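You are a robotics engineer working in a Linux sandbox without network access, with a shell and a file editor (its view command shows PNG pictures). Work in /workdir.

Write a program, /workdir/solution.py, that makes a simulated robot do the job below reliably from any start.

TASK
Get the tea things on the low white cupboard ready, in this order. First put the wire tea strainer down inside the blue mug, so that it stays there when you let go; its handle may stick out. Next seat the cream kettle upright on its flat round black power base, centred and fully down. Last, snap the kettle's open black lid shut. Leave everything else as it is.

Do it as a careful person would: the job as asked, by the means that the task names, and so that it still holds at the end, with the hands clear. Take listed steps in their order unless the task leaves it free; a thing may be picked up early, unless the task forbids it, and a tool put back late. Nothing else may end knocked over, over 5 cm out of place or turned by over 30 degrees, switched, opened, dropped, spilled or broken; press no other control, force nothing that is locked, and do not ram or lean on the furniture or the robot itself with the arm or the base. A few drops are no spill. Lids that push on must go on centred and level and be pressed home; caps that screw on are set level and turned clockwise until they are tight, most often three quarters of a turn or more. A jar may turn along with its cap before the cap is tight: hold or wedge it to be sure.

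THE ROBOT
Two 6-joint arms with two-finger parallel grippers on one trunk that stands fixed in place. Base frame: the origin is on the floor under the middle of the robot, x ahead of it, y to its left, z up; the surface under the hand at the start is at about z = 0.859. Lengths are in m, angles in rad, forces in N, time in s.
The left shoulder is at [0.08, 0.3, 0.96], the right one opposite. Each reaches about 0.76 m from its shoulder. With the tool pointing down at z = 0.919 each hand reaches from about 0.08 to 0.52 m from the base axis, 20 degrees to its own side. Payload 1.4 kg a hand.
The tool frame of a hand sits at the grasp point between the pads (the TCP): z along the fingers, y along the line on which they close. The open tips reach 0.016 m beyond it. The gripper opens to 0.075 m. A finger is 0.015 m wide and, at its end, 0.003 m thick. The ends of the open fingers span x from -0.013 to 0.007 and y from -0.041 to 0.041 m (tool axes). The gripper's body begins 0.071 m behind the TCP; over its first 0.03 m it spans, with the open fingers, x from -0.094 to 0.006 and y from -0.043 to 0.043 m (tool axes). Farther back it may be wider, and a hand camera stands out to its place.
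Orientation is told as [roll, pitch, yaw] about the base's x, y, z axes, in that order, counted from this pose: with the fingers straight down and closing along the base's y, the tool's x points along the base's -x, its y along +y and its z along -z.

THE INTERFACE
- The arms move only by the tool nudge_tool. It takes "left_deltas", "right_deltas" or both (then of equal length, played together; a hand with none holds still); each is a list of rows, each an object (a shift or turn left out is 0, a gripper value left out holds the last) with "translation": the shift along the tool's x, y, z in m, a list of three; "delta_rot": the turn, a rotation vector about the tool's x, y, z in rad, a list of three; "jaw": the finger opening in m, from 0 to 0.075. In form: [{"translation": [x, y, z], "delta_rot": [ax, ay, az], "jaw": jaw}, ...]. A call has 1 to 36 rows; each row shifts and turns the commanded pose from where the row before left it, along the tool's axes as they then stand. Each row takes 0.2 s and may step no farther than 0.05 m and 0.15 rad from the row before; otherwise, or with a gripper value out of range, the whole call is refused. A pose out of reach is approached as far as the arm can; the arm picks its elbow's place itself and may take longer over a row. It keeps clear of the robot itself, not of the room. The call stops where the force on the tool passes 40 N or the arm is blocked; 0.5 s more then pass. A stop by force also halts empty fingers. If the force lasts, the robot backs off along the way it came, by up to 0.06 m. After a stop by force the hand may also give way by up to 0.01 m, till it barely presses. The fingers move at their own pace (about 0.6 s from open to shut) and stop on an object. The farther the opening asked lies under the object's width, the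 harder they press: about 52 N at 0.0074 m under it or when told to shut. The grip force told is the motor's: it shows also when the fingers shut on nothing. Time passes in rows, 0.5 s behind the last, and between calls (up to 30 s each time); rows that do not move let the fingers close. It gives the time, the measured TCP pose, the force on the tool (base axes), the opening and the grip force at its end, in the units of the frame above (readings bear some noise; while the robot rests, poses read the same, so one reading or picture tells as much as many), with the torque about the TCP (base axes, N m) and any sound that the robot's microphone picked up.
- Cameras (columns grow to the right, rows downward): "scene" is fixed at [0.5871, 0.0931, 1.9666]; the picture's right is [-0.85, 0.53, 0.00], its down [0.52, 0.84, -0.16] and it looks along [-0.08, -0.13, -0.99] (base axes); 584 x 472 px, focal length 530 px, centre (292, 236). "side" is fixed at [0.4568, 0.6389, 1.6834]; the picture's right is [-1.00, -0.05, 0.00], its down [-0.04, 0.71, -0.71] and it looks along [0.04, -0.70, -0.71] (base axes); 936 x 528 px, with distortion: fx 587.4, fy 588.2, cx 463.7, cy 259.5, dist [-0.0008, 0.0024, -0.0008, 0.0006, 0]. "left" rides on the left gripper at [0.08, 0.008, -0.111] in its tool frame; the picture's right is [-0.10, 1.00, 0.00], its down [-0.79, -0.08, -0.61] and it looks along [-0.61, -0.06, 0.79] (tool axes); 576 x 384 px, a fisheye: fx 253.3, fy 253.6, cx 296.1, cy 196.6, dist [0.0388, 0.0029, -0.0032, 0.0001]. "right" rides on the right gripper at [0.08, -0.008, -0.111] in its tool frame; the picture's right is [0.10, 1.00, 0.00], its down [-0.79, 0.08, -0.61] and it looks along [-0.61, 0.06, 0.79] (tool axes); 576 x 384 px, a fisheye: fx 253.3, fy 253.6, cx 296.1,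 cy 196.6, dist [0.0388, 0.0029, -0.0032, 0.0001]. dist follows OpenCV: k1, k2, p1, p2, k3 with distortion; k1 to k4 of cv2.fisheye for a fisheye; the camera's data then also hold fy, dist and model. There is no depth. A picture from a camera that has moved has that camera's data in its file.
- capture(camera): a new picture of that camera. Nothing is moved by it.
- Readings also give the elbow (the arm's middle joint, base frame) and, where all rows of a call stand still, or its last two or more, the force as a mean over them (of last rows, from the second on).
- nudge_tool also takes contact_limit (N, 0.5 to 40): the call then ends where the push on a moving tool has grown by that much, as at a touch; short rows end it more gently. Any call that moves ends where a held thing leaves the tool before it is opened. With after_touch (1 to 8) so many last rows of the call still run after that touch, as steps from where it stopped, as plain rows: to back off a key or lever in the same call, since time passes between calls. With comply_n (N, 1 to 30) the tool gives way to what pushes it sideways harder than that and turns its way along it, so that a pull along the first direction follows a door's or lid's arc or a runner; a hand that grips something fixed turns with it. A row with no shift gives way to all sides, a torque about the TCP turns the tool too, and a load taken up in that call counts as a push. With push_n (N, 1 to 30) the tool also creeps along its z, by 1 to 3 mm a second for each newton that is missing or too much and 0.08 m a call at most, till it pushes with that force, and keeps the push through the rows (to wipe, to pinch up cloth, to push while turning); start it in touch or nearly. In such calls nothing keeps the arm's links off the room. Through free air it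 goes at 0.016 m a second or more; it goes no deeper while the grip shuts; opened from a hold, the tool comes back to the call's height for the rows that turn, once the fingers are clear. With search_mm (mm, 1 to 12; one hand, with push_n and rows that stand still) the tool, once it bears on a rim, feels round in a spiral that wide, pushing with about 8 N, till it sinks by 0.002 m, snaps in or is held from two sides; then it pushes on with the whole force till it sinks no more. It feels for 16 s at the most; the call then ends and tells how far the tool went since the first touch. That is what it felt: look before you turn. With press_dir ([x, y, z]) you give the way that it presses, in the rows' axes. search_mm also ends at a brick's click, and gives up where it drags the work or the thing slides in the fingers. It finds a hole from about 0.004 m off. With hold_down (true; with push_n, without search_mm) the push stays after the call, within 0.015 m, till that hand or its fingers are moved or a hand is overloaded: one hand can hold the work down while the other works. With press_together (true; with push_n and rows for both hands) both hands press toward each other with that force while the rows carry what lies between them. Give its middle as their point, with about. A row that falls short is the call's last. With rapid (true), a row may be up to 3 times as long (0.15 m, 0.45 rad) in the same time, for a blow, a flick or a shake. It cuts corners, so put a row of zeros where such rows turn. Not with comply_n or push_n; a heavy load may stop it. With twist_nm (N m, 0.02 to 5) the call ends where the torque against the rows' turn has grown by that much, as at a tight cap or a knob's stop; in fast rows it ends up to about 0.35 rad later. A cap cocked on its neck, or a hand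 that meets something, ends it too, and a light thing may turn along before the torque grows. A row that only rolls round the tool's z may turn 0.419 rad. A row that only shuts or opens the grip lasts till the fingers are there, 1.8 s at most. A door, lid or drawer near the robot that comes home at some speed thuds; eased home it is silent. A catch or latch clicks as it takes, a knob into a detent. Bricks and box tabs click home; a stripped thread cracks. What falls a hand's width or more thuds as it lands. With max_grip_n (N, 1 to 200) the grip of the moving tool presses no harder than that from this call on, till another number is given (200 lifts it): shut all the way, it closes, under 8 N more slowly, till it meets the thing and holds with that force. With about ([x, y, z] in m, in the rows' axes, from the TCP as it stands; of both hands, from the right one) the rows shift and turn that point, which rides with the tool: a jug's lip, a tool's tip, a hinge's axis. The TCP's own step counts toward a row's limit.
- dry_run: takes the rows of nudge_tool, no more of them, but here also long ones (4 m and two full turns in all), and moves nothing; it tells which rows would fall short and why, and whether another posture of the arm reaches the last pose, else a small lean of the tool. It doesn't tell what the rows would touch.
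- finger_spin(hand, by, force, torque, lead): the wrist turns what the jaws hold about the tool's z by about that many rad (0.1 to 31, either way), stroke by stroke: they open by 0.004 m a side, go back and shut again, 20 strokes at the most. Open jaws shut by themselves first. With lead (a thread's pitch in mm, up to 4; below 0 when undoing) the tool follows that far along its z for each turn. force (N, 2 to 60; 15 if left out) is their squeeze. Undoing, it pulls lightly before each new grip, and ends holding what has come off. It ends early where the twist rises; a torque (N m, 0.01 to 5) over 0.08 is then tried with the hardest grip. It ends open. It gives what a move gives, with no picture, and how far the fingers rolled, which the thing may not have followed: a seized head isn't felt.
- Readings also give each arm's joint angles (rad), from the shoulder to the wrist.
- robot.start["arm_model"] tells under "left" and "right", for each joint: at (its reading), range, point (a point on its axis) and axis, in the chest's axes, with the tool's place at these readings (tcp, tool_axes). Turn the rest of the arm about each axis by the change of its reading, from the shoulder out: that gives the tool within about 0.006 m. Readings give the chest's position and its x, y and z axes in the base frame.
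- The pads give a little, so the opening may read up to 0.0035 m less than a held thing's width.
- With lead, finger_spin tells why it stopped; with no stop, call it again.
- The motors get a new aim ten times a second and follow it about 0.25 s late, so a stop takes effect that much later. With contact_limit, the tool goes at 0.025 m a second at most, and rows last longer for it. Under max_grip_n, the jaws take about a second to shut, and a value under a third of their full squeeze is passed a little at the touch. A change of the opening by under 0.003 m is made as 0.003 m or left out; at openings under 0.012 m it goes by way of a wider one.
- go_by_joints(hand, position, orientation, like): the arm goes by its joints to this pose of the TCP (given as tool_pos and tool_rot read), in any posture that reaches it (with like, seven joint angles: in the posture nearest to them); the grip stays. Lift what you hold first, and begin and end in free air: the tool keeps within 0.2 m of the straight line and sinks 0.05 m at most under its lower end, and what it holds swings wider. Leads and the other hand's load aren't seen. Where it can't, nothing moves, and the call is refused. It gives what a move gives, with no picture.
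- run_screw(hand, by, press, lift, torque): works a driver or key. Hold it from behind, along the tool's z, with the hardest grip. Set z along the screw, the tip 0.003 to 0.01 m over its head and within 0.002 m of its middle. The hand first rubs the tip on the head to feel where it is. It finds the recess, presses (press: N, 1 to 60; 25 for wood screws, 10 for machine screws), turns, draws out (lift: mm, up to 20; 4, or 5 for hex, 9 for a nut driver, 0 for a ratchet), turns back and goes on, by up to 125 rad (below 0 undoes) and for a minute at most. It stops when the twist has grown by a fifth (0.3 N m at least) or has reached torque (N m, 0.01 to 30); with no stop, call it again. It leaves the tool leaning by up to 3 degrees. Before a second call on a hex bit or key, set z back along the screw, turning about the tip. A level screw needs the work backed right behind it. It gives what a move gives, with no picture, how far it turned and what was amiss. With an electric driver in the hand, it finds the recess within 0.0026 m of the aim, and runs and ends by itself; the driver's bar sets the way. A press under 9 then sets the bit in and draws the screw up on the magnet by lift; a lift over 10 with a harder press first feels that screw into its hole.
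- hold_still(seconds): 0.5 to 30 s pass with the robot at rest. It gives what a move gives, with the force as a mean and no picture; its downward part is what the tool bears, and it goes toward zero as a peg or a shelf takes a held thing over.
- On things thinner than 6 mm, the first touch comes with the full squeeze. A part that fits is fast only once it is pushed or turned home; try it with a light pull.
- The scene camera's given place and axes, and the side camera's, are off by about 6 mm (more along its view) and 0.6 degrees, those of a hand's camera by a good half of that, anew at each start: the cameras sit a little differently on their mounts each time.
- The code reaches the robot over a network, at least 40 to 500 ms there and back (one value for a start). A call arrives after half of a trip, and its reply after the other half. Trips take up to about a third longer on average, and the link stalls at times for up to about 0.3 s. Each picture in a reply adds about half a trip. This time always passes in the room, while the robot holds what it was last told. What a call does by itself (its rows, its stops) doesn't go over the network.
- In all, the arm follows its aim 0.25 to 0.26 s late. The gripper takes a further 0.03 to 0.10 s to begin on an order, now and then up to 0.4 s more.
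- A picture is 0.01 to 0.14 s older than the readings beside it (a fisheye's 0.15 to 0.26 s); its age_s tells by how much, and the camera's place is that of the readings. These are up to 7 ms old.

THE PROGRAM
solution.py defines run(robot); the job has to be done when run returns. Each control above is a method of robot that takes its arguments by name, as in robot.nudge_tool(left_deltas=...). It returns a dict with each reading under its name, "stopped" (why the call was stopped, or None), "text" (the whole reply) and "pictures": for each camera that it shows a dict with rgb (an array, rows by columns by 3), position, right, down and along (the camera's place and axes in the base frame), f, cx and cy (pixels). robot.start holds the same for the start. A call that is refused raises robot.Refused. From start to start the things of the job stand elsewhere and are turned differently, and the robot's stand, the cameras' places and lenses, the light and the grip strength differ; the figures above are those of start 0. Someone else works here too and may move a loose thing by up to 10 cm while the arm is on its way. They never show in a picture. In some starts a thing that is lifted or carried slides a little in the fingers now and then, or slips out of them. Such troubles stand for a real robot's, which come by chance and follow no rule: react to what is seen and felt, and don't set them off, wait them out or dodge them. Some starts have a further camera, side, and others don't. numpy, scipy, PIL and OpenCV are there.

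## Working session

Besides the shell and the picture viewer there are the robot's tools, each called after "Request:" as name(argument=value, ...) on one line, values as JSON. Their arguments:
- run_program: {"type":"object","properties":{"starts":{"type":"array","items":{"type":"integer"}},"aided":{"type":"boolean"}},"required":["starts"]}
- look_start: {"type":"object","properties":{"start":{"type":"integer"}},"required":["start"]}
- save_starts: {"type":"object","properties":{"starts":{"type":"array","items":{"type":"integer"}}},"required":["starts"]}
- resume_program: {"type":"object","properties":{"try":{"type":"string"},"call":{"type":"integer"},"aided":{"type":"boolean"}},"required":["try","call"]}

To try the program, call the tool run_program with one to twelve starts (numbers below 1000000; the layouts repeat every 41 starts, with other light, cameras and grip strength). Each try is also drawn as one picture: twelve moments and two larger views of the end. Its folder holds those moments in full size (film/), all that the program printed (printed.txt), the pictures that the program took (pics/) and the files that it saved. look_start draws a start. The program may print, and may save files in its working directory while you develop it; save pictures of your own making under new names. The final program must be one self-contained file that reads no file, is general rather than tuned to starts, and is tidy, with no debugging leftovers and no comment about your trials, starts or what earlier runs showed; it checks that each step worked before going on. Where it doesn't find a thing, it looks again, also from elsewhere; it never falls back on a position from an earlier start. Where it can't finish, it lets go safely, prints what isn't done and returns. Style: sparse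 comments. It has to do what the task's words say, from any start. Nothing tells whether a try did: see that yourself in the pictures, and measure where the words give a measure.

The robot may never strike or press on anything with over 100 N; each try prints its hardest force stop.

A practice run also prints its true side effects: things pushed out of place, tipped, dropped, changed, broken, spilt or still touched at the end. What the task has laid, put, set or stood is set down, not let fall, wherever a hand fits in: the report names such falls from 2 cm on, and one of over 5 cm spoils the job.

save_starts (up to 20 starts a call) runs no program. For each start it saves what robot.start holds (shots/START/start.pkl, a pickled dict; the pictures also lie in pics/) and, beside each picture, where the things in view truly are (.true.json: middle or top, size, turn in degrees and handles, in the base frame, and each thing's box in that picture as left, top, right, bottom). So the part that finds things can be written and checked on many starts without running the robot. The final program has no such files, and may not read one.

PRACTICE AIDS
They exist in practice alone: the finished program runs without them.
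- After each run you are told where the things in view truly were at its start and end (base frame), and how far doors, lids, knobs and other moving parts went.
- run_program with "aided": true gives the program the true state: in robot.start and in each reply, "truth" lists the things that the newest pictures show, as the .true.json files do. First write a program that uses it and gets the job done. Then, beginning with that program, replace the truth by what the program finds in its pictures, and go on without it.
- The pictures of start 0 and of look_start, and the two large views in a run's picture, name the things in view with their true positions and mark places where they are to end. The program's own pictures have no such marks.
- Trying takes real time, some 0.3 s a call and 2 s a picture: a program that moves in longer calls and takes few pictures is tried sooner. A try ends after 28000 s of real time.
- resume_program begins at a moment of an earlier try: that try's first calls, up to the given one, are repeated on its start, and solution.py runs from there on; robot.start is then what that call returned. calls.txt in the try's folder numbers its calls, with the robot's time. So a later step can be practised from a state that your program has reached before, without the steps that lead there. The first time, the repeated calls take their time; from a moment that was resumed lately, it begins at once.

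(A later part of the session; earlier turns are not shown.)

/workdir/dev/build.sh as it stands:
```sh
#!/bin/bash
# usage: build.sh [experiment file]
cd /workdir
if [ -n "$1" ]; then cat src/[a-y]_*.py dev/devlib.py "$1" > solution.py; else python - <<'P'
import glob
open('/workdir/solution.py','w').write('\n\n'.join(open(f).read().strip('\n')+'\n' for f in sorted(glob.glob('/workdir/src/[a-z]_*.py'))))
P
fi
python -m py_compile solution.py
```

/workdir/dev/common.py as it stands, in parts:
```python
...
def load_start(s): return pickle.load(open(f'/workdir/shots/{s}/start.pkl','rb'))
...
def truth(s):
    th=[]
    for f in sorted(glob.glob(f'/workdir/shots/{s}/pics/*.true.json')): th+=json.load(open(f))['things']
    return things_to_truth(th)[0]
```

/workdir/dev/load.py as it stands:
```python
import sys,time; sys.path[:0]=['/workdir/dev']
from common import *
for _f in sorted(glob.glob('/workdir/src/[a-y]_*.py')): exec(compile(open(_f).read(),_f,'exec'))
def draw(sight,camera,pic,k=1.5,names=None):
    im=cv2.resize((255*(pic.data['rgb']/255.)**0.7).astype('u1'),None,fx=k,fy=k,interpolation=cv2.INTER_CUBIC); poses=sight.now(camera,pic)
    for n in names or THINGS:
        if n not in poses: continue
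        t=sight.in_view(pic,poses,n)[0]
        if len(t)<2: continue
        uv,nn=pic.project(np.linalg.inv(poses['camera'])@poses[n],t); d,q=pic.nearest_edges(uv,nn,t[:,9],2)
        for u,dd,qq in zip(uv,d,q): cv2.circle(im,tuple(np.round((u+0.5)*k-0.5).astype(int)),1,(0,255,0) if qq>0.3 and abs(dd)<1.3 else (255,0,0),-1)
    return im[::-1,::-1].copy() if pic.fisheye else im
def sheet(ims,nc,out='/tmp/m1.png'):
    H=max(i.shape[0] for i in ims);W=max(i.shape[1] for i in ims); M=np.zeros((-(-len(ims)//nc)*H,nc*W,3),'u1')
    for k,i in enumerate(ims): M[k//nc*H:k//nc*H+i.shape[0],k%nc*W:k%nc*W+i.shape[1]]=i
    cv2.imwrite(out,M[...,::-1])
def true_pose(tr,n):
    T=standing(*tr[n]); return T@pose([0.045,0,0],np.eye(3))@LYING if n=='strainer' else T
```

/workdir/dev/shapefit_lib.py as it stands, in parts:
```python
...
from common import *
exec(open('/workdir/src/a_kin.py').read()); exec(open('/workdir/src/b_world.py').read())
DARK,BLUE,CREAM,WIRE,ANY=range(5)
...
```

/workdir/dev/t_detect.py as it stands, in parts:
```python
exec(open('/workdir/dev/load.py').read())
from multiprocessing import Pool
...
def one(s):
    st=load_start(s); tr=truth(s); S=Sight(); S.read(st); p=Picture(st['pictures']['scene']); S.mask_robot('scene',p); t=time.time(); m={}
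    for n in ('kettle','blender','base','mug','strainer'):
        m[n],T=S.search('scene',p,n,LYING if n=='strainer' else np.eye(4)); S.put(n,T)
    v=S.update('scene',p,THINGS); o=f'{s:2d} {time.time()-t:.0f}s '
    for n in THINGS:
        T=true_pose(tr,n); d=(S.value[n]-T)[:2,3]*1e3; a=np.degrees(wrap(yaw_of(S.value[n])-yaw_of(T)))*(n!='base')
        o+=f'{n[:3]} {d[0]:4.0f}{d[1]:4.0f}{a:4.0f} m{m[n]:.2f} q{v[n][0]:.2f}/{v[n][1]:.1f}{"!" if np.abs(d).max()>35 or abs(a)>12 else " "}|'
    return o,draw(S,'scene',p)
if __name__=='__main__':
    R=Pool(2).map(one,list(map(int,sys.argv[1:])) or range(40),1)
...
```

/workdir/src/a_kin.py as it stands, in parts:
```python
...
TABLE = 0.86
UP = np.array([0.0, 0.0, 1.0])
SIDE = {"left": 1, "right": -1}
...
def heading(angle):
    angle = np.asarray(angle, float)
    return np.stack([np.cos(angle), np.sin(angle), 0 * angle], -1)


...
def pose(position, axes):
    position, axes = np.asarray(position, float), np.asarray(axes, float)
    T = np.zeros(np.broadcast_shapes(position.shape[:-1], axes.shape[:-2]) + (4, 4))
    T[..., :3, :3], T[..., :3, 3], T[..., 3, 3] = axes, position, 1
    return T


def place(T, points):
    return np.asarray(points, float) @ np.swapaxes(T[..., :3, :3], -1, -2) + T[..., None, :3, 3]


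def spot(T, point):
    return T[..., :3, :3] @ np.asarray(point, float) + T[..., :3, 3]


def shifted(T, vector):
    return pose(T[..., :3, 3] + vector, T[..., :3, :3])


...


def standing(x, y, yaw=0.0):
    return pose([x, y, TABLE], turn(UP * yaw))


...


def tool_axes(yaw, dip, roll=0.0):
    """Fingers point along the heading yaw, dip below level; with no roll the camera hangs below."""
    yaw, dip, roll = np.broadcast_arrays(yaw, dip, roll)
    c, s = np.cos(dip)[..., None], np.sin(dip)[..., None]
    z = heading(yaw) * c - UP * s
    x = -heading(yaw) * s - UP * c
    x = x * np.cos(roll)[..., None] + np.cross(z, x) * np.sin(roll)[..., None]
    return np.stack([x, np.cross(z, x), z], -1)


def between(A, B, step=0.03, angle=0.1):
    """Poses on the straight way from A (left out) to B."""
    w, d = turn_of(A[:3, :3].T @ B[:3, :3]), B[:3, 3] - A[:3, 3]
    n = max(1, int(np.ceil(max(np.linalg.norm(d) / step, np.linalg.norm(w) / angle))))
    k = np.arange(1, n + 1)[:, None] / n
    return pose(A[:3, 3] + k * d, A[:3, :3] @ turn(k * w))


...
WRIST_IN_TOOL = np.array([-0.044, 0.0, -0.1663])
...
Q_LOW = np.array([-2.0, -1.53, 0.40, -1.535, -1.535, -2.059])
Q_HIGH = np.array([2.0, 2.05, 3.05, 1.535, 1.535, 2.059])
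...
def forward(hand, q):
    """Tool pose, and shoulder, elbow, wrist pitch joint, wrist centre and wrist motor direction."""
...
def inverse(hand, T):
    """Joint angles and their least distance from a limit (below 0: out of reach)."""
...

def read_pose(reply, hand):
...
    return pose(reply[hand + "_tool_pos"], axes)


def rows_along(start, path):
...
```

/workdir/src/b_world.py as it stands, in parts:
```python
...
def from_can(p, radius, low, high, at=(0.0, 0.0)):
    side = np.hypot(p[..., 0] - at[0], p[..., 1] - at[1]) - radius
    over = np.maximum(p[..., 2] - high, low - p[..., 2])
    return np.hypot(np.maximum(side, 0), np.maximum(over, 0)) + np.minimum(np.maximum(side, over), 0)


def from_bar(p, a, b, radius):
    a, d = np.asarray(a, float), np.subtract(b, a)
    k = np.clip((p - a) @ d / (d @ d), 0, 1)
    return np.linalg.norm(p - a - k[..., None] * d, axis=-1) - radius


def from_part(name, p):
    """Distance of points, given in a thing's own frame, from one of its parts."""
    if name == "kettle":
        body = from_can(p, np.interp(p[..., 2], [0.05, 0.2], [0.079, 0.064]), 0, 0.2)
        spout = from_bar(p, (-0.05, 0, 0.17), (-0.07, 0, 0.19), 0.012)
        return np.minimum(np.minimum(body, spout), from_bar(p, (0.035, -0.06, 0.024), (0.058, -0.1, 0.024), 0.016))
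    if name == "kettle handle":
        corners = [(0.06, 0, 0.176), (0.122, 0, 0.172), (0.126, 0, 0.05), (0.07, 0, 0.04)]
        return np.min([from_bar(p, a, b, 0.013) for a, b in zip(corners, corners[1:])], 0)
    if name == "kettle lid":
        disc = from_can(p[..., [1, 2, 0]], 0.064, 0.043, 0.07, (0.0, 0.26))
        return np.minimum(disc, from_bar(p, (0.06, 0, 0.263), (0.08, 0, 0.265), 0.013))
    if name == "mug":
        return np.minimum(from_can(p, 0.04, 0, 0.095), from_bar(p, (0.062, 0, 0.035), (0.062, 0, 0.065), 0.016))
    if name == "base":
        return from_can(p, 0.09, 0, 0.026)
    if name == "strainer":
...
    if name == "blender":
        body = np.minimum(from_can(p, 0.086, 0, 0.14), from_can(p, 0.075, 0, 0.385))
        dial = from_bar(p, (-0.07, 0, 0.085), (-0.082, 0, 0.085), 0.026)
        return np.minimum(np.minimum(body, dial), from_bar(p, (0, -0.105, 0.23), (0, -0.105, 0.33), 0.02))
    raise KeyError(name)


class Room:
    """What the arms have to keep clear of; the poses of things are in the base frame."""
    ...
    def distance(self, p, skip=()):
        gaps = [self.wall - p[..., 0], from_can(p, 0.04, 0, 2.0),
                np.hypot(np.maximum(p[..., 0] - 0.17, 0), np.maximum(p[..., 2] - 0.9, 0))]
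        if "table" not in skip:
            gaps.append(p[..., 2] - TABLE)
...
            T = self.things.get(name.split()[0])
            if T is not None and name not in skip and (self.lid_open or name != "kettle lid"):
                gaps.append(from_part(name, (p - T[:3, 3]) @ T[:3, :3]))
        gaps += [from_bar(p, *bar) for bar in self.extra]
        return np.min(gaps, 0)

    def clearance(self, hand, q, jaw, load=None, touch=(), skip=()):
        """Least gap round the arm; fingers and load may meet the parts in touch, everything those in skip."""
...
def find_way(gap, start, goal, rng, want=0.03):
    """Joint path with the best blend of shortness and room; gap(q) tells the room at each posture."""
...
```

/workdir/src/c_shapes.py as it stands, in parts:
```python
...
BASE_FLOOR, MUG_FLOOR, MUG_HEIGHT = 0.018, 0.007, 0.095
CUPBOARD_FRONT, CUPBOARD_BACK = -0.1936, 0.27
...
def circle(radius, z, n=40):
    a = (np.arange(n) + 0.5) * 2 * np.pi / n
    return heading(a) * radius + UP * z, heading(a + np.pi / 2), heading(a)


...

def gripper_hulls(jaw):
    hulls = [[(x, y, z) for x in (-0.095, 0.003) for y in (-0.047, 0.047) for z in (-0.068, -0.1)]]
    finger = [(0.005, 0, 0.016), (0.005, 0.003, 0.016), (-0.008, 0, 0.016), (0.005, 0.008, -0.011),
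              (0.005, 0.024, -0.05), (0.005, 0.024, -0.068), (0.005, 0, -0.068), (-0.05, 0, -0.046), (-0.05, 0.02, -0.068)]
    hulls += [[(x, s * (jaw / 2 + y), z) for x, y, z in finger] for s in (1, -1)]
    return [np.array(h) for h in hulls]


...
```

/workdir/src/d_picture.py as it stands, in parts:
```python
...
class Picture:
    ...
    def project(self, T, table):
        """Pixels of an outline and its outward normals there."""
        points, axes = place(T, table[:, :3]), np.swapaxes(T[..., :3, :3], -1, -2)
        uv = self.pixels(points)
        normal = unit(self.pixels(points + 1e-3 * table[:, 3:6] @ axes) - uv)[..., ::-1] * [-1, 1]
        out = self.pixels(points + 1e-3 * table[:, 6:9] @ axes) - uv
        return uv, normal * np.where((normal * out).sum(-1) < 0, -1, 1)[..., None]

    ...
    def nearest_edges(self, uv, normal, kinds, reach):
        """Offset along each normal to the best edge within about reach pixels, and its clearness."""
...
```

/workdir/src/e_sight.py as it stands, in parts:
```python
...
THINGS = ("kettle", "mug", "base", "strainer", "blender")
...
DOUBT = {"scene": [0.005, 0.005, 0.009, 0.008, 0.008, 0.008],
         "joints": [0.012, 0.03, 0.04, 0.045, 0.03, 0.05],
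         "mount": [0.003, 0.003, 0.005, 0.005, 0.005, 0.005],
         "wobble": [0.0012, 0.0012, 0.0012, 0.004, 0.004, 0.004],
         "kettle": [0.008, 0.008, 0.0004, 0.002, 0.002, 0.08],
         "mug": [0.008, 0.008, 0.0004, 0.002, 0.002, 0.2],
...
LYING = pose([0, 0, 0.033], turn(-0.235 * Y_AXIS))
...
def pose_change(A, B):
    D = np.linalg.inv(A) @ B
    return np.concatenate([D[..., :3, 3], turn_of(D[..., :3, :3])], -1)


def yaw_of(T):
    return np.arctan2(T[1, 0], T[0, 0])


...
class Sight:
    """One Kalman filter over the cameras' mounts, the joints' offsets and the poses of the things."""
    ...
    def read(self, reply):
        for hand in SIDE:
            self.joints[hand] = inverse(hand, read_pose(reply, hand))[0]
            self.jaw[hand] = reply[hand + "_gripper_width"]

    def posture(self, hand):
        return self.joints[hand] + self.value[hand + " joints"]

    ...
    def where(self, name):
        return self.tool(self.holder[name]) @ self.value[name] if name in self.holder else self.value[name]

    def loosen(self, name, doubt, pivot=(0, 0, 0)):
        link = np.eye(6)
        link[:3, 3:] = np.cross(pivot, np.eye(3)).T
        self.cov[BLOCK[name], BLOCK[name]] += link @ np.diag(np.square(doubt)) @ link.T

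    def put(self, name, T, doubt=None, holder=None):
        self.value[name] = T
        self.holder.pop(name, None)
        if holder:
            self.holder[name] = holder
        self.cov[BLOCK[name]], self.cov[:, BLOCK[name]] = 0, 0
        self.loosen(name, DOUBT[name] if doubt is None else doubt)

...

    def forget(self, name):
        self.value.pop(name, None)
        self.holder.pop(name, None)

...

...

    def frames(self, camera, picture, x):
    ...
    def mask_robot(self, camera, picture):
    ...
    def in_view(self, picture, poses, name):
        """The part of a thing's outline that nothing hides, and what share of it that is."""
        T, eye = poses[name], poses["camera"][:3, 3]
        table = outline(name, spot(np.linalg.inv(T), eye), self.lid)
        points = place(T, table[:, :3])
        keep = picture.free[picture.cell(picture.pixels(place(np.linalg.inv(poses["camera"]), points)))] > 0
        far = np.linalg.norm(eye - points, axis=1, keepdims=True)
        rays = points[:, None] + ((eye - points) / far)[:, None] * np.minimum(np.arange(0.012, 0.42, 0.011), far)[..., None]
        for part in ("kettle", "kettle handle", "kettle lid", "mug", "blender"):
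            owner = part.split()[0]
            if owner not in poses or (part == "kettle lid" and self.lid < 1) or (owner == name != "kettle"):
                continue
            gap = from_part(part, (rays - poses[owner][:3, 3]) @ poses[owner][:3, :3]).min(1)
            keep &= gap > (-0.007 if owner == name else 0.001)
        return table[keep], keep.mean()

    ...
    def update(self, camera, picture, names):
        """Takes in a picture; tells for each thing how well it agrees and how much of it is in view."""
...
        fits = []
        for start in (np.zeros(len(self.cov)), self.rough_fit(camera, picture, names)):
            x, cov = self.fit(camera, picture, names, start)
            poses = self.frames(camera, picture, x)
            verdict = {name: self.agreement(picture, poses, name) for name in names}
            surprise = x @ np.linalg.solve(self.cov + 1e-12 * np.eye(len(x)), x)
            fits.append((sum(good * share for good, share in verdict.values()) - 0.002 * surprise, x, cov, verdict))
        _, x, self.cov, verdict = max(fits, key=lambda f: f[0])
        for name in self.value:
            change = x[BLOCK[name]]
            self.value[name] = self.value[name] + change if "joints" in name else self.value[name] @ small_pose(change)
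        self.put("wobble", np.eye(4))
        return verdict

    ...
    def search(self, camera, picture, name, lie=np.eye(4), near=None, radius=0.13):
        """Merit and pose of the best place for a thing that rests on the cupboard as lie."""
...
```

```bash
cd /workdir; python - <<'P'
s=open('src/c_shapes.py').read()
a=s.index('def finger_outline'); b=s.index('def gripper_hulls')
s=s[:a]+s[b:]
s=s.replace('''    if name in SIDE:
        return finger_outline(name)
''','')
open('src/c_shapes.py','w').write(s)
s=open('src/e_sight.py').read()
s=s.replace('if owner not in poses or name in SIDE or (part','if owner not in poses or (part')
s=s.replace('names = [name for name in names if name in self.value or name in SIDE]','names = [name for name in names if name in self.value]')
s=s.replace('''    def forget(self, name):
        self.value.pop(name, None)
        self.holder.pop(name, None)
''','''    def hand_over(self, name, holder, doubt):
        """From now on the thing rides with that hand, or with none."""
        T = self.where(name)
        self.put(name, np.linalg.inv(self.tool(holder)) @ T if holder else T, doubt, holder)

    def forget(self, name):
        self.value.pop(name, None)
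        self.holder.pop(name, None)

    def state(self):
        return dict(self.value), self.cov.copy()

    def restore(self, state):
        self.value, self.cov = dict(state[0]), state[1].copy()
''')
open('src/e_sight.py','w').write(s)
s=open('src/b_world.py').read()
s=s.replace("(0.126, 0, 0.056), (0.07, 0, 0.05)]","(0.126, 0, 0.05), (0.07, 0, 0.04)]")
s=s.replace("from_bar(p, (0.06, 0, 0.263), (0.078, 0, 0.265), 0.013))","from_bar(p, (0.06, 0, 0.263), (0.08, 0, 0.265), 0.013))")
s=s.replace('''    if name == "base":
        return from_can(p, 0.09, 0, 0.026)
''','''    if name == "base":
        return from_can(p, 0.09, 0, 0.026)
    if name == "strainer":
        return np.minimum(from_can(p, 0.038, -0.033, 0.002), from_bar(p, (0.04, 0, 0), (-0.134, 0, 0), 0.008))
''')
s=s.replace('for name in ("kettle", "kettle handle", "kettle lid", "mug", "base", "blender"):','for name in ("kettle", "kettle handle", "kettle lid", "mug", "base", "strainer", "blender"):')
open('src/b_world.py','w').write(s)
s=open('src/a_kin.py').read()
s=s.replace('''def standing(x''','''def backed(T, distance):
    return shifted(T, -distance * T[..., :3, 2])


def standing(x''')
s=s.replace('''def read_pose(reply, hand):
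    axes = Rotation.from_euler("xyz", reply[hand + "_tool_rot"]).as_matrix() @ np.diag([-1.0, 1, -1])
''','''def read_pose(reply, hand):
    axes = Rotation.from_euler("xyz", reply[hand + "_tool_rot"]).as_matrix() @ FINGERS_DOWN
''')
s=s.replace('''Q_LOW = ''','''FINGERS_DOWN = np.diag([-1.0, 1.0, -1.0])
Q_LOW = ''')
s=s.replace('''def tool_axes(''','''def combinations(*choices):
    return [grid.ravel() for grid in np.meshgrid(*choices, indexing="ij")]


def tool_axes(''')
open('src/a_kin.py','w').write(s)
P
cat > src/f_body.py <<'E'
# ---------------------------------------------------------------- moving

STIFFNESS = np.array([80.0, 80.0, 80.0, 10.0, 10.0, 10.0])
SLACK = np.array([0.0025, 0.007, 0.006, 0.005, 0.005, 0.005])
SLACK_PER_NEWTON = np.array([0.0001, 0.0011, 0.0005, 0.0007, 0.0, 0.0])
OPEN = 0.075
HOME = {hand: pose([0.3, 0.42 * side, 1.12], tool_axes(0.3 * side, 0.9)) for hand, side in SIDE.items()}


class Trouble(Exception):
    pass


def other(hand):
    return "left" if hand == "right" else "right"


def sag(hand, q, point):
    """How far each joint gives for a newton that hangs at a point of the tool."""
    heights = spot(forward(hand, q[..., None, :] + 1e-4 * np.eye(7, 6))[0], point)[..., 2]
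    return (heights[..., :6] - heights[..., 6:]) / 1e-4 / STIFFNESS


class Arms:
    """Moves the arms to true poses, allowing for the offsets, the sag and the friction of the joints."""

    def __init__(self, robot):
        self.robot, self.sight, self.room = robot, Sight(), Room()
        self.rng = np.random.default_rng(1)
        self.aim = {hand: read_pose(robot.start, hand) for hand in SIDE}
        self.way = {hand: np.zeros(6) for hand in SIDE}
        self.load = dict.fromkeys(SIDE)
        self.take(robot.start)

    def take(self, reply):
        self.reply = reply
        self.sight.read(reply)

    def tool(self, hand):
        return self.sight.tool(hand)

    def lag(self, hand):
        return inverse(hand, self.aim[hand])[0] - self.sight.joints[hand]

    def command(self, hand, q):
        """Sets the joints' aim outright. Unlike rows, this allows the wide lag of a loaded arm."""
        T = forward(hand, np.clip(q, Q_LOW + 0.005, Q_HIGH - 0.005))[0]
        angles = Rotation.from_matrix(T[:3, :3] @ FINGERS_DOWN).as_euler("xyz")
        self.take(self.robot.go_by_joints(hand=hand, position=T[:3, 3].tolist(), orientation=angles.tolist(),
                                          like=list(self.reply[hand + "_joint angles"])))
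        self.aim[hand], self.way[hand] = T, np.zeros(6)
        return self.reply["stopped"]

    def follow(self, hand, postures, jaw=None, step=0.03, angle=0.1, **options):
        """Goes through the postures; tells why it stopped early, if it did."""
        sight = self.sight
        before = q = sight.joints[hand]
        way = self.way[hand]
        lag = np.clip(self.lag(hand) - SLACK * way, -0.03, 0.03)
        aims = []
        for wanted in postures - sight.value[hand + " joints"]:
            way = np.where(np.abs(wanted - q) > 7e-4, np.sign(wanted - q), way)
            aims.append(np.clip(wanted + lag + SLACK * way, Q_LOW, Q_HIGH))
            q = wanted
        poses, path = forward(hand, np.array(aims))[0], [self.aim[hand]]
        for i, T in enumerate(poses):
            if i + 1 == len(poses) or len(between(path[-1], poses[i + 1], step, angle)) > 1:
                path += list(between(path[-1], T, step, angle))
        rows = rows_along(path[0], path[1:])
        if jaw is not None:
            rows[0]["jaw"] = jaw
        for i in range(0, len(rows), 36):
            self.take(self.robot.nudge_tool(**{hand + "_deltas": rows[i:i + 36]}, **options))
            stopped = self.reply["stopped"] or ("out of reach" in self.reply["text"] and "out of reach")
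            if stopped:
                self.command(hand, sight.joints[hand])
                return stopped
        stuck = (np.abs(sight.joints[hand] - before) < 4e-4) & (np.abs(q - before) > 7e-4)
        self.aim[hand], self.way[hand] = path[-1], np.where(stuck, 0.4 * way, way)
        return None

    def slide(self, hand, *poses, step=0.015, angle=0.06, **options):
        poses = [self.tool(hand), *poses]
        postures, margin = inverse(hand, np.concatenate([between(A, B, 0.01, 0.05) for A, B in zip(poses, poses[1:])]))
        if margin.min() < -0.1:
            raise Trouble(f"the {hand} hand can't go straight to {poses[-1][:3, 3].round(3)}")
        return self.follow(hand, postures, step=step, angle=angle, **options)

    def settle(self, hand, T, within=0.001, point=(0, 0, 0), tries=4):
        """Goes until a point that rides with the tool is where the pose T puts it; tells how far it is off."""
        for attempt in range(tries + 1):
            now = self.tool(hand)
            miss = np.linalg.norm(spot(now, point) - spot(T, point))
            there = miss < within and np.linalg.norm(pose_change(now, T)[3:]) < 0.01 + 4 * within
            if there or attempt == tries or self.slide(hand, T):
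                return miss

    def grip(self, hand, jaw, **options):
        self.take(self.robot.nudge_tool(**{hand + "_deltas": [{"jaw": jaw}]}, **options))
        return self.sight.jaw[hand]

    def furnish(self, hand):
        """Brings the room up to date for moves of this hand."""
        sight, room = self.sight, self.room
        room.things = {name: sight.where(name) for name in THINGS if name in sight.value and sight.holder.get(name) != hand}
        if "blender" in room.things:
            room.wall = room.things["blender"][0, 3] + CUPBOARD_BACK
        room.lid_open = sight.lid > 0.3
        T, (shoulder, elbow, knuckle, wrist, _) = forward(other(hand), sight.posture(other(hand)))
        room.extra = [(shoulder, elbow, 0.05), (elbow, knuckle, 0.05), (wrist, T[:3, 3], 0.1)]
        return room

    def ease(self, hand, poses, jaw, room_wanted=0.02, **contacts):
        """For many tool poses: 1 with room to spare round the arm and in its joints, 0 with none."""
        q, margin = inverse(hand, poses)
        offset = self.sight.value[hand + " joints"]
        margin = np.minimum(margin + 0.05, np.minimum(q - offset - Q_LOW, Q_HIGH - q + offset).min(-1))
        result = np.minimum(margin / 0.2, 1)
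        reached = result > 0
        gap = self.room.clearance(hand, q[reached], jaw, **contacts)
        result[reached] = np.minimum(result[reached], gap / room_wanted)
        return result

    def travel(self, hand, T, jaw=None, want=0.03, step=0.04, angle=0.13):
        room, width = self.furnish(hand), max(self.sight.jaw[hand], jaw or 0)
        goal, margin = inverse(hand, T)
        for room_wanted in (want, 0.5 * want) if margin > -0.05 else ():
            path = find_way(lambda q: room.clearance(hand, q, width, self.load[hand]),
                            self.sight.posture(hand), goal, self.rng, room_wanted)
            if path is not None:
                stopped = self.follow(hand, path, jaw, step, angle)
                if stopped:
                    raise Trouble(f"the {hand} hand was stopped: {stopped}")
                return
        raise Trouble(f"no free way for the {hand} hand")

    def go_home(self, hand):
        if np.linalg.norm(pose_change(self.tool(hand), HOME[hand])[:3]) > 0.04:
            self.travel(hand, HOME[hand])
E
cat > src/g_look.py <<'E'
# ---------------------------------------------------------------- looking

AGREES = {"kettle": 0.55, "mug": 0.4, "base": 0.55, "strainer": 0.5, "blender": 0.45}
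FOUND = {"kettle": 0.42, "mug": 0.38, "base": 0.42, "strainer": 0.55, "blender": 0.33}
LOOKOUTS = (("right", pose([0.34, -0.2, 1.14], tool_axes(0.0, 0.55))), ("left", pose([0.34, 0.2, 1.14], tool_axes(-0.2, 0.55))))


class Lost(Trouble):
    pass


class Watcher(Arms):
    def __init__(self, robot):
        super().__init__(robot)
        self.verdict = {}
        self.doubted = set(THINGS)
        self.fitted = dict.fromkeys(SIDE, np.zeros(6))

    def picture(self, camera):
        sight = self.sight
        if camera in SIDE:
            self.take(self.robot.hold_still(seconds=0.5))
            # The joints' offsets change with the posture.
            change = np.abs(sight.joints[camera] - self.fitted[camera]).max()
            sight.loosen(camera + " joints", min(change, 1.0) * np.array([0.004, 0.01, 0.012, 0.015, 0.012, 0.012]))
            self.fitted[camera] = sight.joints[camera]
        picture = Picture(self.robot.capture(camera=camera)["pictures"][camera])
        sight.mask_robot(camera, picture)
        return picture

    def take_in(self, camera, picture):
        """Fits what is known to a picture. What isn't where it was is marked as doubted."""
        sight = self.sight
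        for name in THINGS:
            if name not in sight.holder:
                sight.loosen(name, [0.0005, 0.0005, 0, 0, 0, 0.003])
        before, names, widened = sight.state(), [name for name in THINGS if name not in self.doubted], set()
        while True:
            self.verdict = sight.update(camera, picture, names)
            odd = {name for name, (good, share) in self.verdict.items() if share > 0.3 and good < AGREES[name]}
            if not odd:
                return
            self.doubted |= odd & widened
            names, widened = [name for name in names if name not in self.doubted], widened | odd
            sight.restore(before)
            for name in widened - self.doubted:
                sight.loosen(name, [0.008, 0.008, 0.008, 0.05, 0.2, 0.05] if name in sight.holder else DOUBT[name])

    def look(self, camera, *needed):
        self.take_in(camera, self.picture(camera))
        for name in needed:
            if name in self.doubted:
                raise Lost(f"the {name} isn't where it was")

    def seen(self, name):
        return name not in self.doubted and self.verdict.get(name, (0, 0))[1] > 0.2

    def seek(self, camera):
        """Searches a new picture for all that is doubted."""
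        sight, picture = self.sight, self.picture(camera)
        self.take_in(camera, picture)
        for name in [name for name in ("kettle", "blender", "base", "mug", "strainer") if name in self.doubted]:
            merit, T = max((sight.search(camera, picture, name, lie) for lie in self.lies(name)), key=lambda found: found[0])
            if merit > FOUND[name]:
                sight.put(name, T)
                self.doubted.discard(name)
        self.take_in(camera, picture)

    def lies(self, name):
        return [LYING] if name == "strainer" else [np.eye(4)]

    def find(self, *needed):
        """Makes sure of these things: from above, then with the arms out of the way, then from nearer by."""
        for attempt in range(3 + len(LOOKOUTS)):
            if not self.doubted.intersection(needed):
                return
            camera = "scene"
            if attempt == 1:
                for hand in SIDE:
                    if self.load[hand] is None:
                        self.go_home(hand)
            elif 2 <= attempt < 2 + len(LOOKOUTS):
                camera, lookout = LOOKOUTS[attempt - 2]
                if self.load[camera] is not None:
                    continue
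                self.travel(camera, lookout)
            self.seek(camera)
            if camera in SIDE:
                self.go_home(camera)
        if self.doubted.intersection(needed):
            raise Lost(f"can't find the {' or the '.join(self.doubted.intersection(needed))}")
E
cat > src/h_strainer.py <<'E'
# ---------------------------------------------------------------- the strainer

PINCH_JAW = 0.045
STRAINER_BALLS = np.array([(0, 0, -0.004, 0.035), (0.04, 0, 0, 0.009), (-0.05, 0, 0, 0.009), (-0.11, 0, 0, 0.009), (-0.133, 0, 0, 0.009)])


def balls_in_tool(held, balls):
    return np.hstack([place(held, balls[:, :3]), balls[:, 3:]])


def strainer_grasp(S, along, dip, roll=np.pi):
    """Tool poses that pinch the handle's wires; with the roll left out, the camera is over the bowl."""
    axes = tool_axes(yaw_of(S), dip, roll)
    wires = S[:3, 3] - np.asarray(along)[..., None] * S[:3, 0]
    T = pose(wires, axes)
    tip = place(T, [(0.005, 0, 0.016), (-0.008, 0, 0.016)])[..., 2].min(-1)
    height = np.clip(wires[..., 2] - 0.009, TABLE + 0.001, None)
    return backed(T, ((height - tip) / -axes[..., 2, 2])[..., None])


def strainer_in_mug(M, yaw, tilt):
    """Poses of the strainer, bowl down, just over the mug's floor; the handle leans along yaw."""
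    c, s = np.cos(tilt)[..., None], np.sin(tilt)[..., None]
    x, z = -UP * c - heading(yaw) * s, UP * s - heading(yaw) * c
    return pose(M[:3, 3] + UP * (MUG_FLOOR + 0.002 + 0.046 * c) - 0.002 * heading(yaw), np.stack([x, np.cross(z, x), z], -1))


class StrainerJob(Watcher):
    def rate_dips(self, hand, grips):
        """For each grip (tool in the strainer's frame), the merit, yaw and tilt of the best way into the mug."""
        yaw, tilt = combinations(np.arange(-1.6, 1.61, 0.1), np.arange(0.05, 0.56, 0.1))
        down = strainer_in_mug(self.sight.where("mug"), yaw, tilt) @ grips[:, None]
        merit = self.ease(hand, down, 0.035, touch=("mug",), skip=("strainer",))
        for T in (shifted(down, 0.11 * UP), shifted(backed(down, 0.07), 0.03 * UP)):
            merit[merit > 0] = np.minimum(merit[merit > 0], self.ease(hand, T[merit > 0], 0.035, skip=("strainer",)))
        merit = merit - 0.3 * np.abs(tilt - 0.4) - 0.05 * np.abs(inverse(hand, down)[0][..., 4:]).sum(-1) + 0.1
        best = merit.argmax(1)
        return merit.max(1), yaw[best], tilt[best]

    def rate_picks(self, hand, grasps):
        merit = self.ease(hand, grasps, PINCH_JAW, 0.012, touch=("table",), skip=("strainer",))
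        return np.minimum(merit, self.ease(hand, self.over(grasps, 0.05), PINCH_JAW, 0.012, skip=("strainer",)))

    @staticmethod
    def over(grasp, height):
        return shifted(backed(grasp, height / 2), UP * height / 2)

    def plan_pick(self, S):
        """Merit, hand, place on the handle and dip of the best grasp that also goes into the mug."""
        along, dip = combinations([0.07, 0.082, 0.094], np.arange(1.0, 1.75, 0.1))
        grasps, best = strainer_grasp(S, along, dip), (-9.0,)
        for hand in SIDE:
            self.furnish(hand)
            pick = self.rate_picks(hand, grasps)
            for i in np.flatnonzero(pick > 0):
                into = self.rate_dips(hand, np.linalg.inv(S) @ grasps[i:i + 1])[0][0]
                merit = min(pick[i], into) + 0.1 * (pick[i] + into) - 4 * abs(along[i] - 0.08) - 0.1 * (hand == "left")
                best = max(best, (merit, hand, along[i], dip[i]))
        return best

    def pick_strainer(self, hand, *grasp_args):
        sight = self.sight

        def grasp():
            return strainer_grasp(sight.where("strainer"), *grasp_args)

        self.travel(hand, self.over(grasp(), 0.05), PINCH_JAW)
        self.look(hand, "strainer")
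        self.settle(hand, self.over(grasp(), 0.022), 0.002)
        self.look(hand, "strainer")
        self.settle(hand, grasp(), 0.0015, tries=3)
        if not 0.007 < self.grip(hand, 0.0) < 0.02:
            self.doubted.add("strainer")
            raise Lost("the fingers missed the strainer")
        held = np.linalg.inv(self.tool(hand)) @ sight.where("strainer")
        sight.put("strainer", shifted(held, [0, -spot(held, [-grasp_args[0], 0, 0])[1], 0]), [0.002] * 3 + [0.05] * 3, hand)
        self.load[hand] = balls_in_tool(sight.value["strainer"], STRAINER_BALLS)
        self.slide(hand, self.over(self.tool(hand), 0.04))
        self.check_strainer(hand)

    def check_strainer(self, hand, *needed):
        sight = self.sight
        if sight.jaw[hand] < 0.006:
            self.doubted.add("strainer")
            raise Lost("the strainer slipped out")
        sight.loosen("strainer", [0.002, 0.0005, 0.001, 0.02, 0.05, 0.01], spot(np.linalg.inv(sight.value["strainer"]), [0, 0, 0]))
        self.look(hand, "strainer", *needed)
        self.load[hand] = balls_in_tool(sight.value["strainer"], STRAINER_BALLS)

    def lower_into_mug(self, hand):
        sight = self.sight
        self.furnish(hand)
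        merit, yaw, tilt = (v[0] for v in self.rate_dips(hand, np.linalg.inv(sight.value["strainer"])[None]))
        if merit < 0:
            raise Trouble("the strainer can't be brought into the mug as it is held")

        def tool_at(height):
            return shifted(strainer_in_mug(sight.where("mug"), yaw, tilt), UP * height) @ np.linalg.inv(sight.value["strainer"])

        def ring():
            return sight.value["strainer"][:3, 3]

        self.travel(hand, tool_at(0.125))
        self.check_strainer(hand, "mug")
        for height in (0.098, 0.07):
            self.settle(hand, tool_at(height), 0.001, ring())
            self.check_strainer(hand, "mug")
        self.settle(hand, tool_at(0.03), 0.002, ring(), tries=2)
        miss = self.settle(hand, tool_at(0.0), 0.002, ring(), tries=2)
        print("miss", miss, yaw, tilt, merit)
        self.look(hand)
        self.let_go_of(hand, "strainer", 0.035)
        self.slide(hand, shifted(backed(self.tool(hand), 0.07), 0.03 * UP))

    def let_go_of(self, hand, name, jaw):
        self.sight.hand_over(name, None, DOUBT[name])
        self.load[hand] = None
        self.grip(hand, jaw)
E
cat > dev/devlib.py <<'E'

import pickle,sys,time
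sys.path.insert(0,'/workdir/dev')
from common import things_to_truth
np.set_printoptions(precision=3,suppress=True,linewidth=200)
COUNT=[0]; LOG=[]
def draw(sight,camera,pic,tag=''):
    im=(255*(pic.data['rgb']/255.)**0.7).astype('u1'); poses=sight.now(camera,pic)
    for n in THINGS:
        if n not in poses: continue
        t=sight.in_view(pic,poses,n)[0]
        if len(t)<2: continue
        uv,nn=pic.project(np.linalg.inv(poses['camera'])@poses[n],t); d,q=pic.nearest_edges(uv,nn,t[:,9],2)
        for u,dd,qq in zip(uv,d,q): cv2.circle(im,tuple(np.round(u).astype(int)),1,(0,255,0) if qq>0.3 and abs(dd)<1.3 else (255,0,0),-1)
    im=im[::-1,::-1].copy() if pic.fisheye else im
    cv2.putText(im,f'{COUNT[0]} {tag}',(5,20),0,0.6,(255,255,0),2); cv2.imwrite(f'v{COUNT[0]:02d}.jpg',im[...,::-1])
def caller():
    f=sys._getframe(2)
    while f.f_code.co_name in ('look','take_in','check_strainer','check_kettle','_ti','seek'): f=f.f_back
    return f.f_code.co_name
_take_in=Watcher.take_in
def _ti(self,camera,pic):
    pre=(self.sight.state(),dict(self.sight.holder),dict(self.sight.joints),dict(self.sight.jaw),self.sight.lid,set(self.doubted))
    _take_in(self,camera,pic); COUNT[0]+=1; tag=caller(); draw(self.sight,camera,pic,tag)
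    pickle.dump((camera,pic.data,pre),open(f'p{COUNT[0]:02d}.pkl','wb'))
    print(COUNT[0],f"t{self.reply['t']:.0f}",camera[0],tag[:14],' '.join(f'{n[:2]}{g*100:.0f}/{s*10:.0f}' for n,(g,s) in self.verdict.items() if s>0.1),*(['DOUBT',*self.doubted] if self.doubted else []),*[f'{n[:2]} j{self.sight.jaw[h]*1e3:.1f} at {self.sight.where(n)[:3,3]} in {self.sight.value[n][:3,3]}' for n,h in self.sight.holder.items()])
Watcher.take_in=_ti
def tell(B,*names,camera='scene'):
    for t in B.robot.capture(camera=camera).get('truth',[]):
        if t['name'] in names and 'top' not in t: print('   TRUE',t['name'],t.get('centre'),'yaw',t.get('yaw'),'tilt',t.get('tilt'),t.get('foot_top_z'),t.get('now') or '')
_take=Arms.take
def _tk(self,r):
    _take(self,r)
    extra=[l for l in r.get('text','').split('\n') if l and not l.startswith(('t:','left_','right_','chest','truth','stops so far','left joints','right joints','taken'))]
    if r.get('stopped') or extra: print('  !!',r.get('stopped'),' | '.join(extra)[:300])
Arms.take=_tk
def pad(): print('\n'*1500)
E
cat > dev/exp7.py <<'E'
def run(robot):
    B=StrainerJob(robot); S=B.sight
    try:
        B.seek('scene')
        for h in SIDE:
            B.slide(h,shifted(B.tool(h),[0,0,0.07]),step=0.03); B.go_home(h)
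        B.seek('scene'); B.find(*THINGS)
        t=time.time(); plan=B.plan_pick(S.where('strainer')); print(plan,time.time()-t)
        h=plan[1]
        B.pick_strainer(*plan[1:]); tell(B,'tea strainer')
        B.lower_into_mug(h); tell(B,'tea strainer','mug'); B.look(h); B.go_home(h); B.look('scene')
    except Trouble as e: print('TROUBLE',e)
    pad()
E
sed -i 's/\${2:-s\/ mug0.\*\/\/}/${2:-s\/ +\/ \/g}/' dev/pr.sh; cat dev/pr.sh; dev/build.sh dev/exp7.py
```

```text
#!/bin/bash
for d in /workdir/runs/$1*; do echo "== $d"; grep -v '^$' $d/printed.txt | sed -E "${2:-s/ +/ /g}" | cut -c1-${3:-260}; done
```

```bash
cd /workdir; cat > dev/t_plan.py <<'E'
exec(open('/workdir/dev/load.py').read())
from multiprocessing import Pool
class Fake:
    def __init__(s,st): s.start=st
def job(s,cls):
    B=cls(Fake(load_start(s))); tr=truth(s)
    for n in tr: B.sight.put(n,true_pose(tr,n))
    for h in SIDE: B.sight.joints[h]=inverse(h,HOME[h])[0]
    B.doubted=set(); return B
def one(s):
    B=job(s,StrainerJob); S=B.sight.where('strainer'); t=time.time(); p=B.plan_pick(S); o=f'{s:2d} yaw{np.degrees(yaw_of(S)):4.0f} m{p[0]:.2f}'
    if len(p)>1:
        B.furnish(p[1]); g=strainer_grasp(S,*p[2:]); m,y,ti=B.rate_dips(p[1],(np.linalg.inv(S)@g)[None])
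        o+=f' {p[1][0]} d{p[2]:.3f} dip{p[3]:.1f} pick{B.rate_picks(p[1],g[None])[0]:.2f} in{m[0]:.2f} y{y[0]:.1f} t{ti[0]:.2f}'
    return o+f' {time.time()-t:.0f}s'
if __name__=='__main__':
    R=Pool(2).map(one,list(map(int,sys.argv[1:])) or range(40),1)
    for a,b in zip(R[::2],R[1::2]): print(a.ljust(72),b)
E
export OMP_NUM_THREADS=1; python dev/t_plan.py
```

```text
 0 yaw -90 m0.71 r d0.094 dip1.7 pick0.60 in1.05 y0.3 t0.25 0s            1 yaw -84 m1.20 r d0.082 dip1.5 pick1.00 in1.08 y0.3 t0.35 0s
 2 yaw 173 m1.17 r d0.070 dip1.7 pick1.00 in1.05 y0.3 t0.55 0s            3 yaw -85 m1.20 r d0.082 dip1.5 pick1.00 in1.08 y0.3 t0.35 0s
 4 yaw -90 m1.10 r d0.082 dip1.7 pick1.00 in0.91 y-0.6 t0.45 0s           5 yaw   0 m-9.00 0s
 6 yaw -90 m1.07 r d0.082 dip1.7 pick0.88 in1.08 y0.2 t0.45 0s            7 yaw -90 m1.17 r d0.070 dip1.7 pick1.00 in1.05 y0.3 t0.55 0s
 8 yaw -90 m1.20 r d0.082 dip1.7 pick1.00 in1.06 y0.5 t0.45 0s            9 yaw -86 m1.20 r d0.082 dip1.7 pick1.00 in1.08 y0.4 t0.45 0s
10 yaw  95 m-9.00 0s                                                     11 yaw -90 m1.20 r d0.082 dip1.7 pick1.00 in1.06 y-0.1 t0.45 0s
12 yaw  97 m-9.00 0s                                                     13 yaw -77 m1.20 r d0.082 dip1.7 pick1.00 in1.08 y0.1 t0.45 0s
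14 yaw -90 m1.20 r d0.082 dip1.7 pick1.00 in1.08 y0.3 t0.45 0s           15 yaw -90 m1.16 r d0.070 dip1.7 pick1.00 in1.02 y-0.2 t0.55 0s
16 yaw  91 m1.17 r d0.070 dip1.7 pick1.00 in1.05 y0.4 t0.55 0s           17 yaw  80 m1.16 r d0.082 dip1.6 pick0.97 in1.08 y0.3 t0.35 0s
18 yaw -90 m1.20 r d0.082 dip1.7 pick1.00 in1.08 y0.1 t0.45 0s           19 yaw -99 m1.20 r d0.082 dip1.7 pick1.00 in1.07 y0.3 t0.45 0s
20 yaw  86 m1.20 r d0.082 dip1.7 pick1.00 in1.08 y0.3 t0.45 0s           21 yaw -90 m1.20 r d0.082 dip1.7 pick1.00 in1.08 y0.3 t0.45 0s
22 yaw  93 m1.17 r d0.070 dip1.7 pick1.00 in1.05 y0.2 t0.55 0s           23 yaw -90 m1.20 r d0.082 dip1.6 pick1.00 in1.07 y0.4 t0.35 0s
24 yaw -85 m0.34 r d0.070 dip1.7 pick0.25 in1.05 y0.1 t0.55 0s           25 yaw  82 m0.73 r d0.094 dip1.1 pick0.85 in0.64 y0.3 t0.05 0s
26 yaw -90 m0.24 r d0.070 dip1.7 pick0.16 in1.05 y0.3 t0.55 0s           27 yaw -90 m1.20 r d0.082 dip1.7 pick1.00 in1.08 y0.3 t0.45 0s
28 yaw -90 m1.20 r d0.082 dip1.7 pick1.00 in1.08 y0.1 t0.45 0s           29 yaw -90 m0.79 r d0.082 dip1.7 pick0.63 in1.08 y0.3 t0.45 0s
30 yaw  94 m1.20 r d0.082 dip1.7 pick1.00 in1.06 y-0.1 t0.45 0s          31 yaw -90 m0.79 r d0.082 dip1.7 pick0.63 in1.08 y0.3 t0.45 0s
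32 yaw  90 m1.20 r d0.082 dip1.7 pick1.00 in1.08 y0.2 t0.45 0s           33 yaw -90 m1.20 r d0.082 dip1.7 pick1.00 in1.08 y0.3 t0.45 0s
34 yaw -90 m1.20 r d0.082 dip1.7 pick1.00 in1.08 y0.3 t0.45 0s           35 yaw -90 m1.17 r d0.070 dip1.7 pick1.00 in1.05 y0.4 t0.55 0s
36 yaw -88 m1.20 r d0.082 dip1.7 pick1.00 in1.08 y0.3 t0.45 0s           37 yaw -91 m1.20 r d0.082 dip1.7 pick1.00 in1.08 y0.3 t0.45 0s
38 yaw -90 m0.84 r d0.070 dip1.7 pick1.00 in0.71 y-0.2 t0.55 0s          39 yaw -91 m1.20 r d0.082 dip1.7 pick1.00 in1.04 y-0.4 t0.45 0s
```

Request:
run_program(starts=[3,16], aided=true)

```text
start 3: the program ran to its end; ended at 88 s after 48 calls; force stops 0; side effects: none; picture: runs/018_start3/film.png
truly, at the start (base frame, m): tea strainer middle [0.422, -0.2, 0.884], turned -85.0 degrees; mug top [0.603, -0.118, 0.867], turned -180.0 degrees; kettle middle [0.501, 0.049, 0.958], turned 164.0 degrees; kettle base top [0.641, 0.319, 0.877], turned -73.0 degrees; kettle lid middle [0.48, 0.054, 1.116], turned to 81.9 degrees (shut 0.0, open 82.0); blender speed dial middle [0.477, -0.29, 0.945], turned to 0.0 degrees (shut 0.0, open 120.0); kettle switch middle [0.504, 0.148, 0.882], turned to -0.0 degrees (shut 0.0, open 14.0); right cupboard door middle [0.367, -0.244, 0.67], turned to 0.0 degrees (shut 0.0, open 108.0); left cupboard door middle [0.367, 0.204, 0.67], turned to 0.0 degrees (shut 0.0, open 108.0); kettle base middle [0.641, 0.319, 0.871], turned -73.0 degrees; blender middle [0.57, -0.29, 0.935], turned -90.0 degrees; blender jug middle [0.57, -0.315, 1.113], turned -90.0 degrees; mug middle [0.585, -0.118, 0.907], turned -180.0 degrees; kettle base cord middle [0.794, 0.212, 0.896]; blender lid middle [0.57, -0.29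, 1.222], turned -90.0 degrees
truly, at the end (base frame, m): tea strainer middle [0.617, -0.118, 0.948], turned -172.0 degrees; mug top [0.596, -0.122, 0.867], turned -179.0 degrees; kettle middle [0.501, 0.049, 0.958], turned 164.0 degrees; kettle base top [0.641, 0.319, 0.877], turned -73.0 degrees; kettle lid middle [0.48, 0.054, 1.116], turned to 81.9 degrees (shut 0.0, open 82.0); blender speed dial middle [0.477, -0.29, 0.945], turned to 0.0 degrees (shut 0.0, open 120.0); blender jug middle [0.57, -0.315, 1.113], turned -90.0 degrees; blender lid middle [0.57, -0.29, 1.222], turned -90.0 degrees; blender middle [0.57, -0.29, 0.935], turned -90.0 degrees; kettle switch middle [0.504, 0.148, 0.882], turned to -0.0 degrees (shut 0.0, open 14.0); kettle base middle [0.641, 0.319, 0.871], turned -73.0 degrees
truly, parts that move: kettle lid turns from 0 (shut) to 82 (open) degrees: 81.9 at the start, 81.9 to 81.9 on the way, 81.9 at the end; blender speed dial turns from 0 (shut) to 120 (open) degrees: 0 at the start, 0 to 0 on the way, 0 at the end; kettle switch turns from 0 (shut) to 14 (open) degrees: -0 at the start, -0 to -0 on the way, -0 at the end; right cupboard door turns from 0 (shut) to 108 (open) degrees: 0 at the start, 0 to 0 on the way, 0 at the end; left cupboard door turns from 0 (shut) to 108 (open) degrees: 0 at the start, 0 to 0 on the way, 0 at the end
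00000000000004)) 0.15388989448547363
5 t26 r pick_strainer ke80/2 mu80/10 st76/8 bl100/2
6 t30 r pick_strainer ke88/2 mu74/8 st79/8 bl100/1
7 t38 r pick_strainer ke90/2 mu79/9 st76/6 st j17.0 at [ 0.431 -0.238  0.92 ] in [ 0.079 -0.    -0.003]
   TRUE tea strainer [0.423, -0.199, 0.921] yaw -85.0 tilt 1 [0.897, 0.946] 
8 t53 r lower_into_mug st62/6 st j17.0 at [ 0.604 -0.113  1.04 ] in [0.08  0.001 0.002]
9 t60 r lower_into_mug st74/6 st j17.0 at [ 0.605 -0.113  1.013] in [0.08  0.001 0.002]
10 t68 r lower_into_mug st76/6 st j17.0 at [ 0.606 -0.114  0.988] in [0.081 0.001 0.002]
miss 0.003236313947017953 0.3000000000000016 0.35000000000000003 1.0833373260791548
11 t76 r lower_into_mug mu62/5 st91/1 st j17.0 at [ 0.609 -0.113  0.914] in [0.081 0.002 0.002]
   TRUE tea strainer [0.617, -0.118, 0.948] yaw -172.0 tilt 71 [0.852, 1.045] 
   TRUE mug [0.578, -0.122, 0.907] yaw -179.0 tilt 0 [0.86, 0.955] 
12 t83 r run ke77/3 mu84/5 st100/3
13 t88 s run ke70/9 mu54/10 ba95/10 st76/4 bl91/10

start 16: the program ran to its end; ended at 23 s after 9 calls; force stops 0; side effects: none; picture: runs/018_start16/film.png
truly, at the start (base frame, m): tea strainer middle [0.36, -0.168, 0.884], turned 91.0 degrees; mug top [0.551, -0.093, 0.867], turned 150.0 degrees; kettle middle [0.467, 0.069, 0.958], turned 180.0 degrees; kettle base top [0.628, 0.184, 0.877], turned 22.0 degrees; kettle lid middle [0.445, 0.069, 1.116], turned to 82.0 degrees (shut 0.0, open 82.0); blender speed dial middle [0.427, -0.29, 0.945], turned to 0.0 degrees (shut 0.0, open 120.0); kettle switch middle [0.444, 0.166, 0.882], turned to 0.0 degrees (shut 0.0, open 14.0); blender middle [0.52, -0.29, 0.935], turned -90.0 degrees; right cupboard door middle [0.317, -0.244, 0.67], turned to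 0.0 degrees (shut 0.0, open 108.0); left cupboard door middle [0.317, 0.204, 0.67], turned to 0.0 degrees (shut 0.0, open 108.0); kettle base middle [0.628, 0.184, 0.871], turned 22.0 degrees; blender jug middle [0.52, -0.315, 1.113], turned -90.0 degrees; mug middle [0.535, -0.084, 0.907], turned 150.0 degrees; kettle base cord middle [0.704, 0.205, 0.902]; blender lid middle [0.52, -0.29, 1.222], turned -90.0 degrees; blender cord middle [0.712, -0.19, 0.889]
truly, at the end (base frame, m): tea strainer middle [0.381, -0.25, 0.884], turned 90.0 degrees; mug top [0.551, -0.093, 0.867], turned 150.0 degrees; kettle middle [0.467, 0.069, 0.958], turned 180.0 degrees; kettle base top [0.628, 0.184, 0.877], turned 22.0 degrees; kettle lid middle [0.445, 0.069, 1.116], turned to 82.0 degrees (shut 0.0, open 82.0); blender speed dial middle [0.427, -0.29, 0.945], turned to 0.0 degrees (shut 0.0, open 120.0); blender middle [0.52, -0.29, 0.935], turned -90.0 degrees; mug middle [0.535, -0.084, 0.907], turned 150.0 degrees; blender jug middle [0.52, -0.315, 1.113], turned -90.0 degrees; right cupboard door middle [0.317, -0.244, 0.67], turned to 0.0 degrees (shut 0.0, open 108.0); blender lid middle [0.52, -0.29, 1.222], turned -90.0 degrees; blender cord middle [0.712, -0.19, 0.889]; kettle switch middle [0.444, 0.166, 0.882], turned to 0.0 degrees (shut 0.0, open 14.0); blender plug middle [0.778, -0.15, 1.02], turned -90.0 degrees
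truly, parts that move: kettle lid turns from 0 (shut) to 82 (open) degrees: 82 at the start, 82 to 82 on the way, 82 at the end; blender speed dial turns from 0 (shut) to 120 (open) degrees: 0 at the start, 0 to 0 on the way, 0 at the end; kettle switch turns from 0 (shut) to 14 (open) degrees: 0 at the start, 0 to 0 on the way, 0 at the end; right cupboard door turns from 0 (shut) to 108 (open) degrees: 0 at the start, 0 to 0 on the way, 0 at the end; left cupboard door turns from 0 (shut) to 108 (open) degrees: 0 at the start, 0 to 0 on the way, 0 at the end
1 t0 s run  DOUBT base kettle mug strainer blender
2 t0 s run ke79/9 mu56/10 ba79/10 st91/10 bl85/8
3 t15 s run ke81/9 mu57/10 ba83/10 st81/10 bl84/9
4 t15 s run ke82/9 mu57/10 ba86/10 st81/10 bl87/9
(np.float64(1.165360478295346), 'right', np.float64(0.07), np.float64(1.7000000000000006)) 0.04375290870666504
5 t22 r pick_strainer mu100/2 bl100/2 DOUBT strainer
TROUBLE the strainer isn't where it was
```

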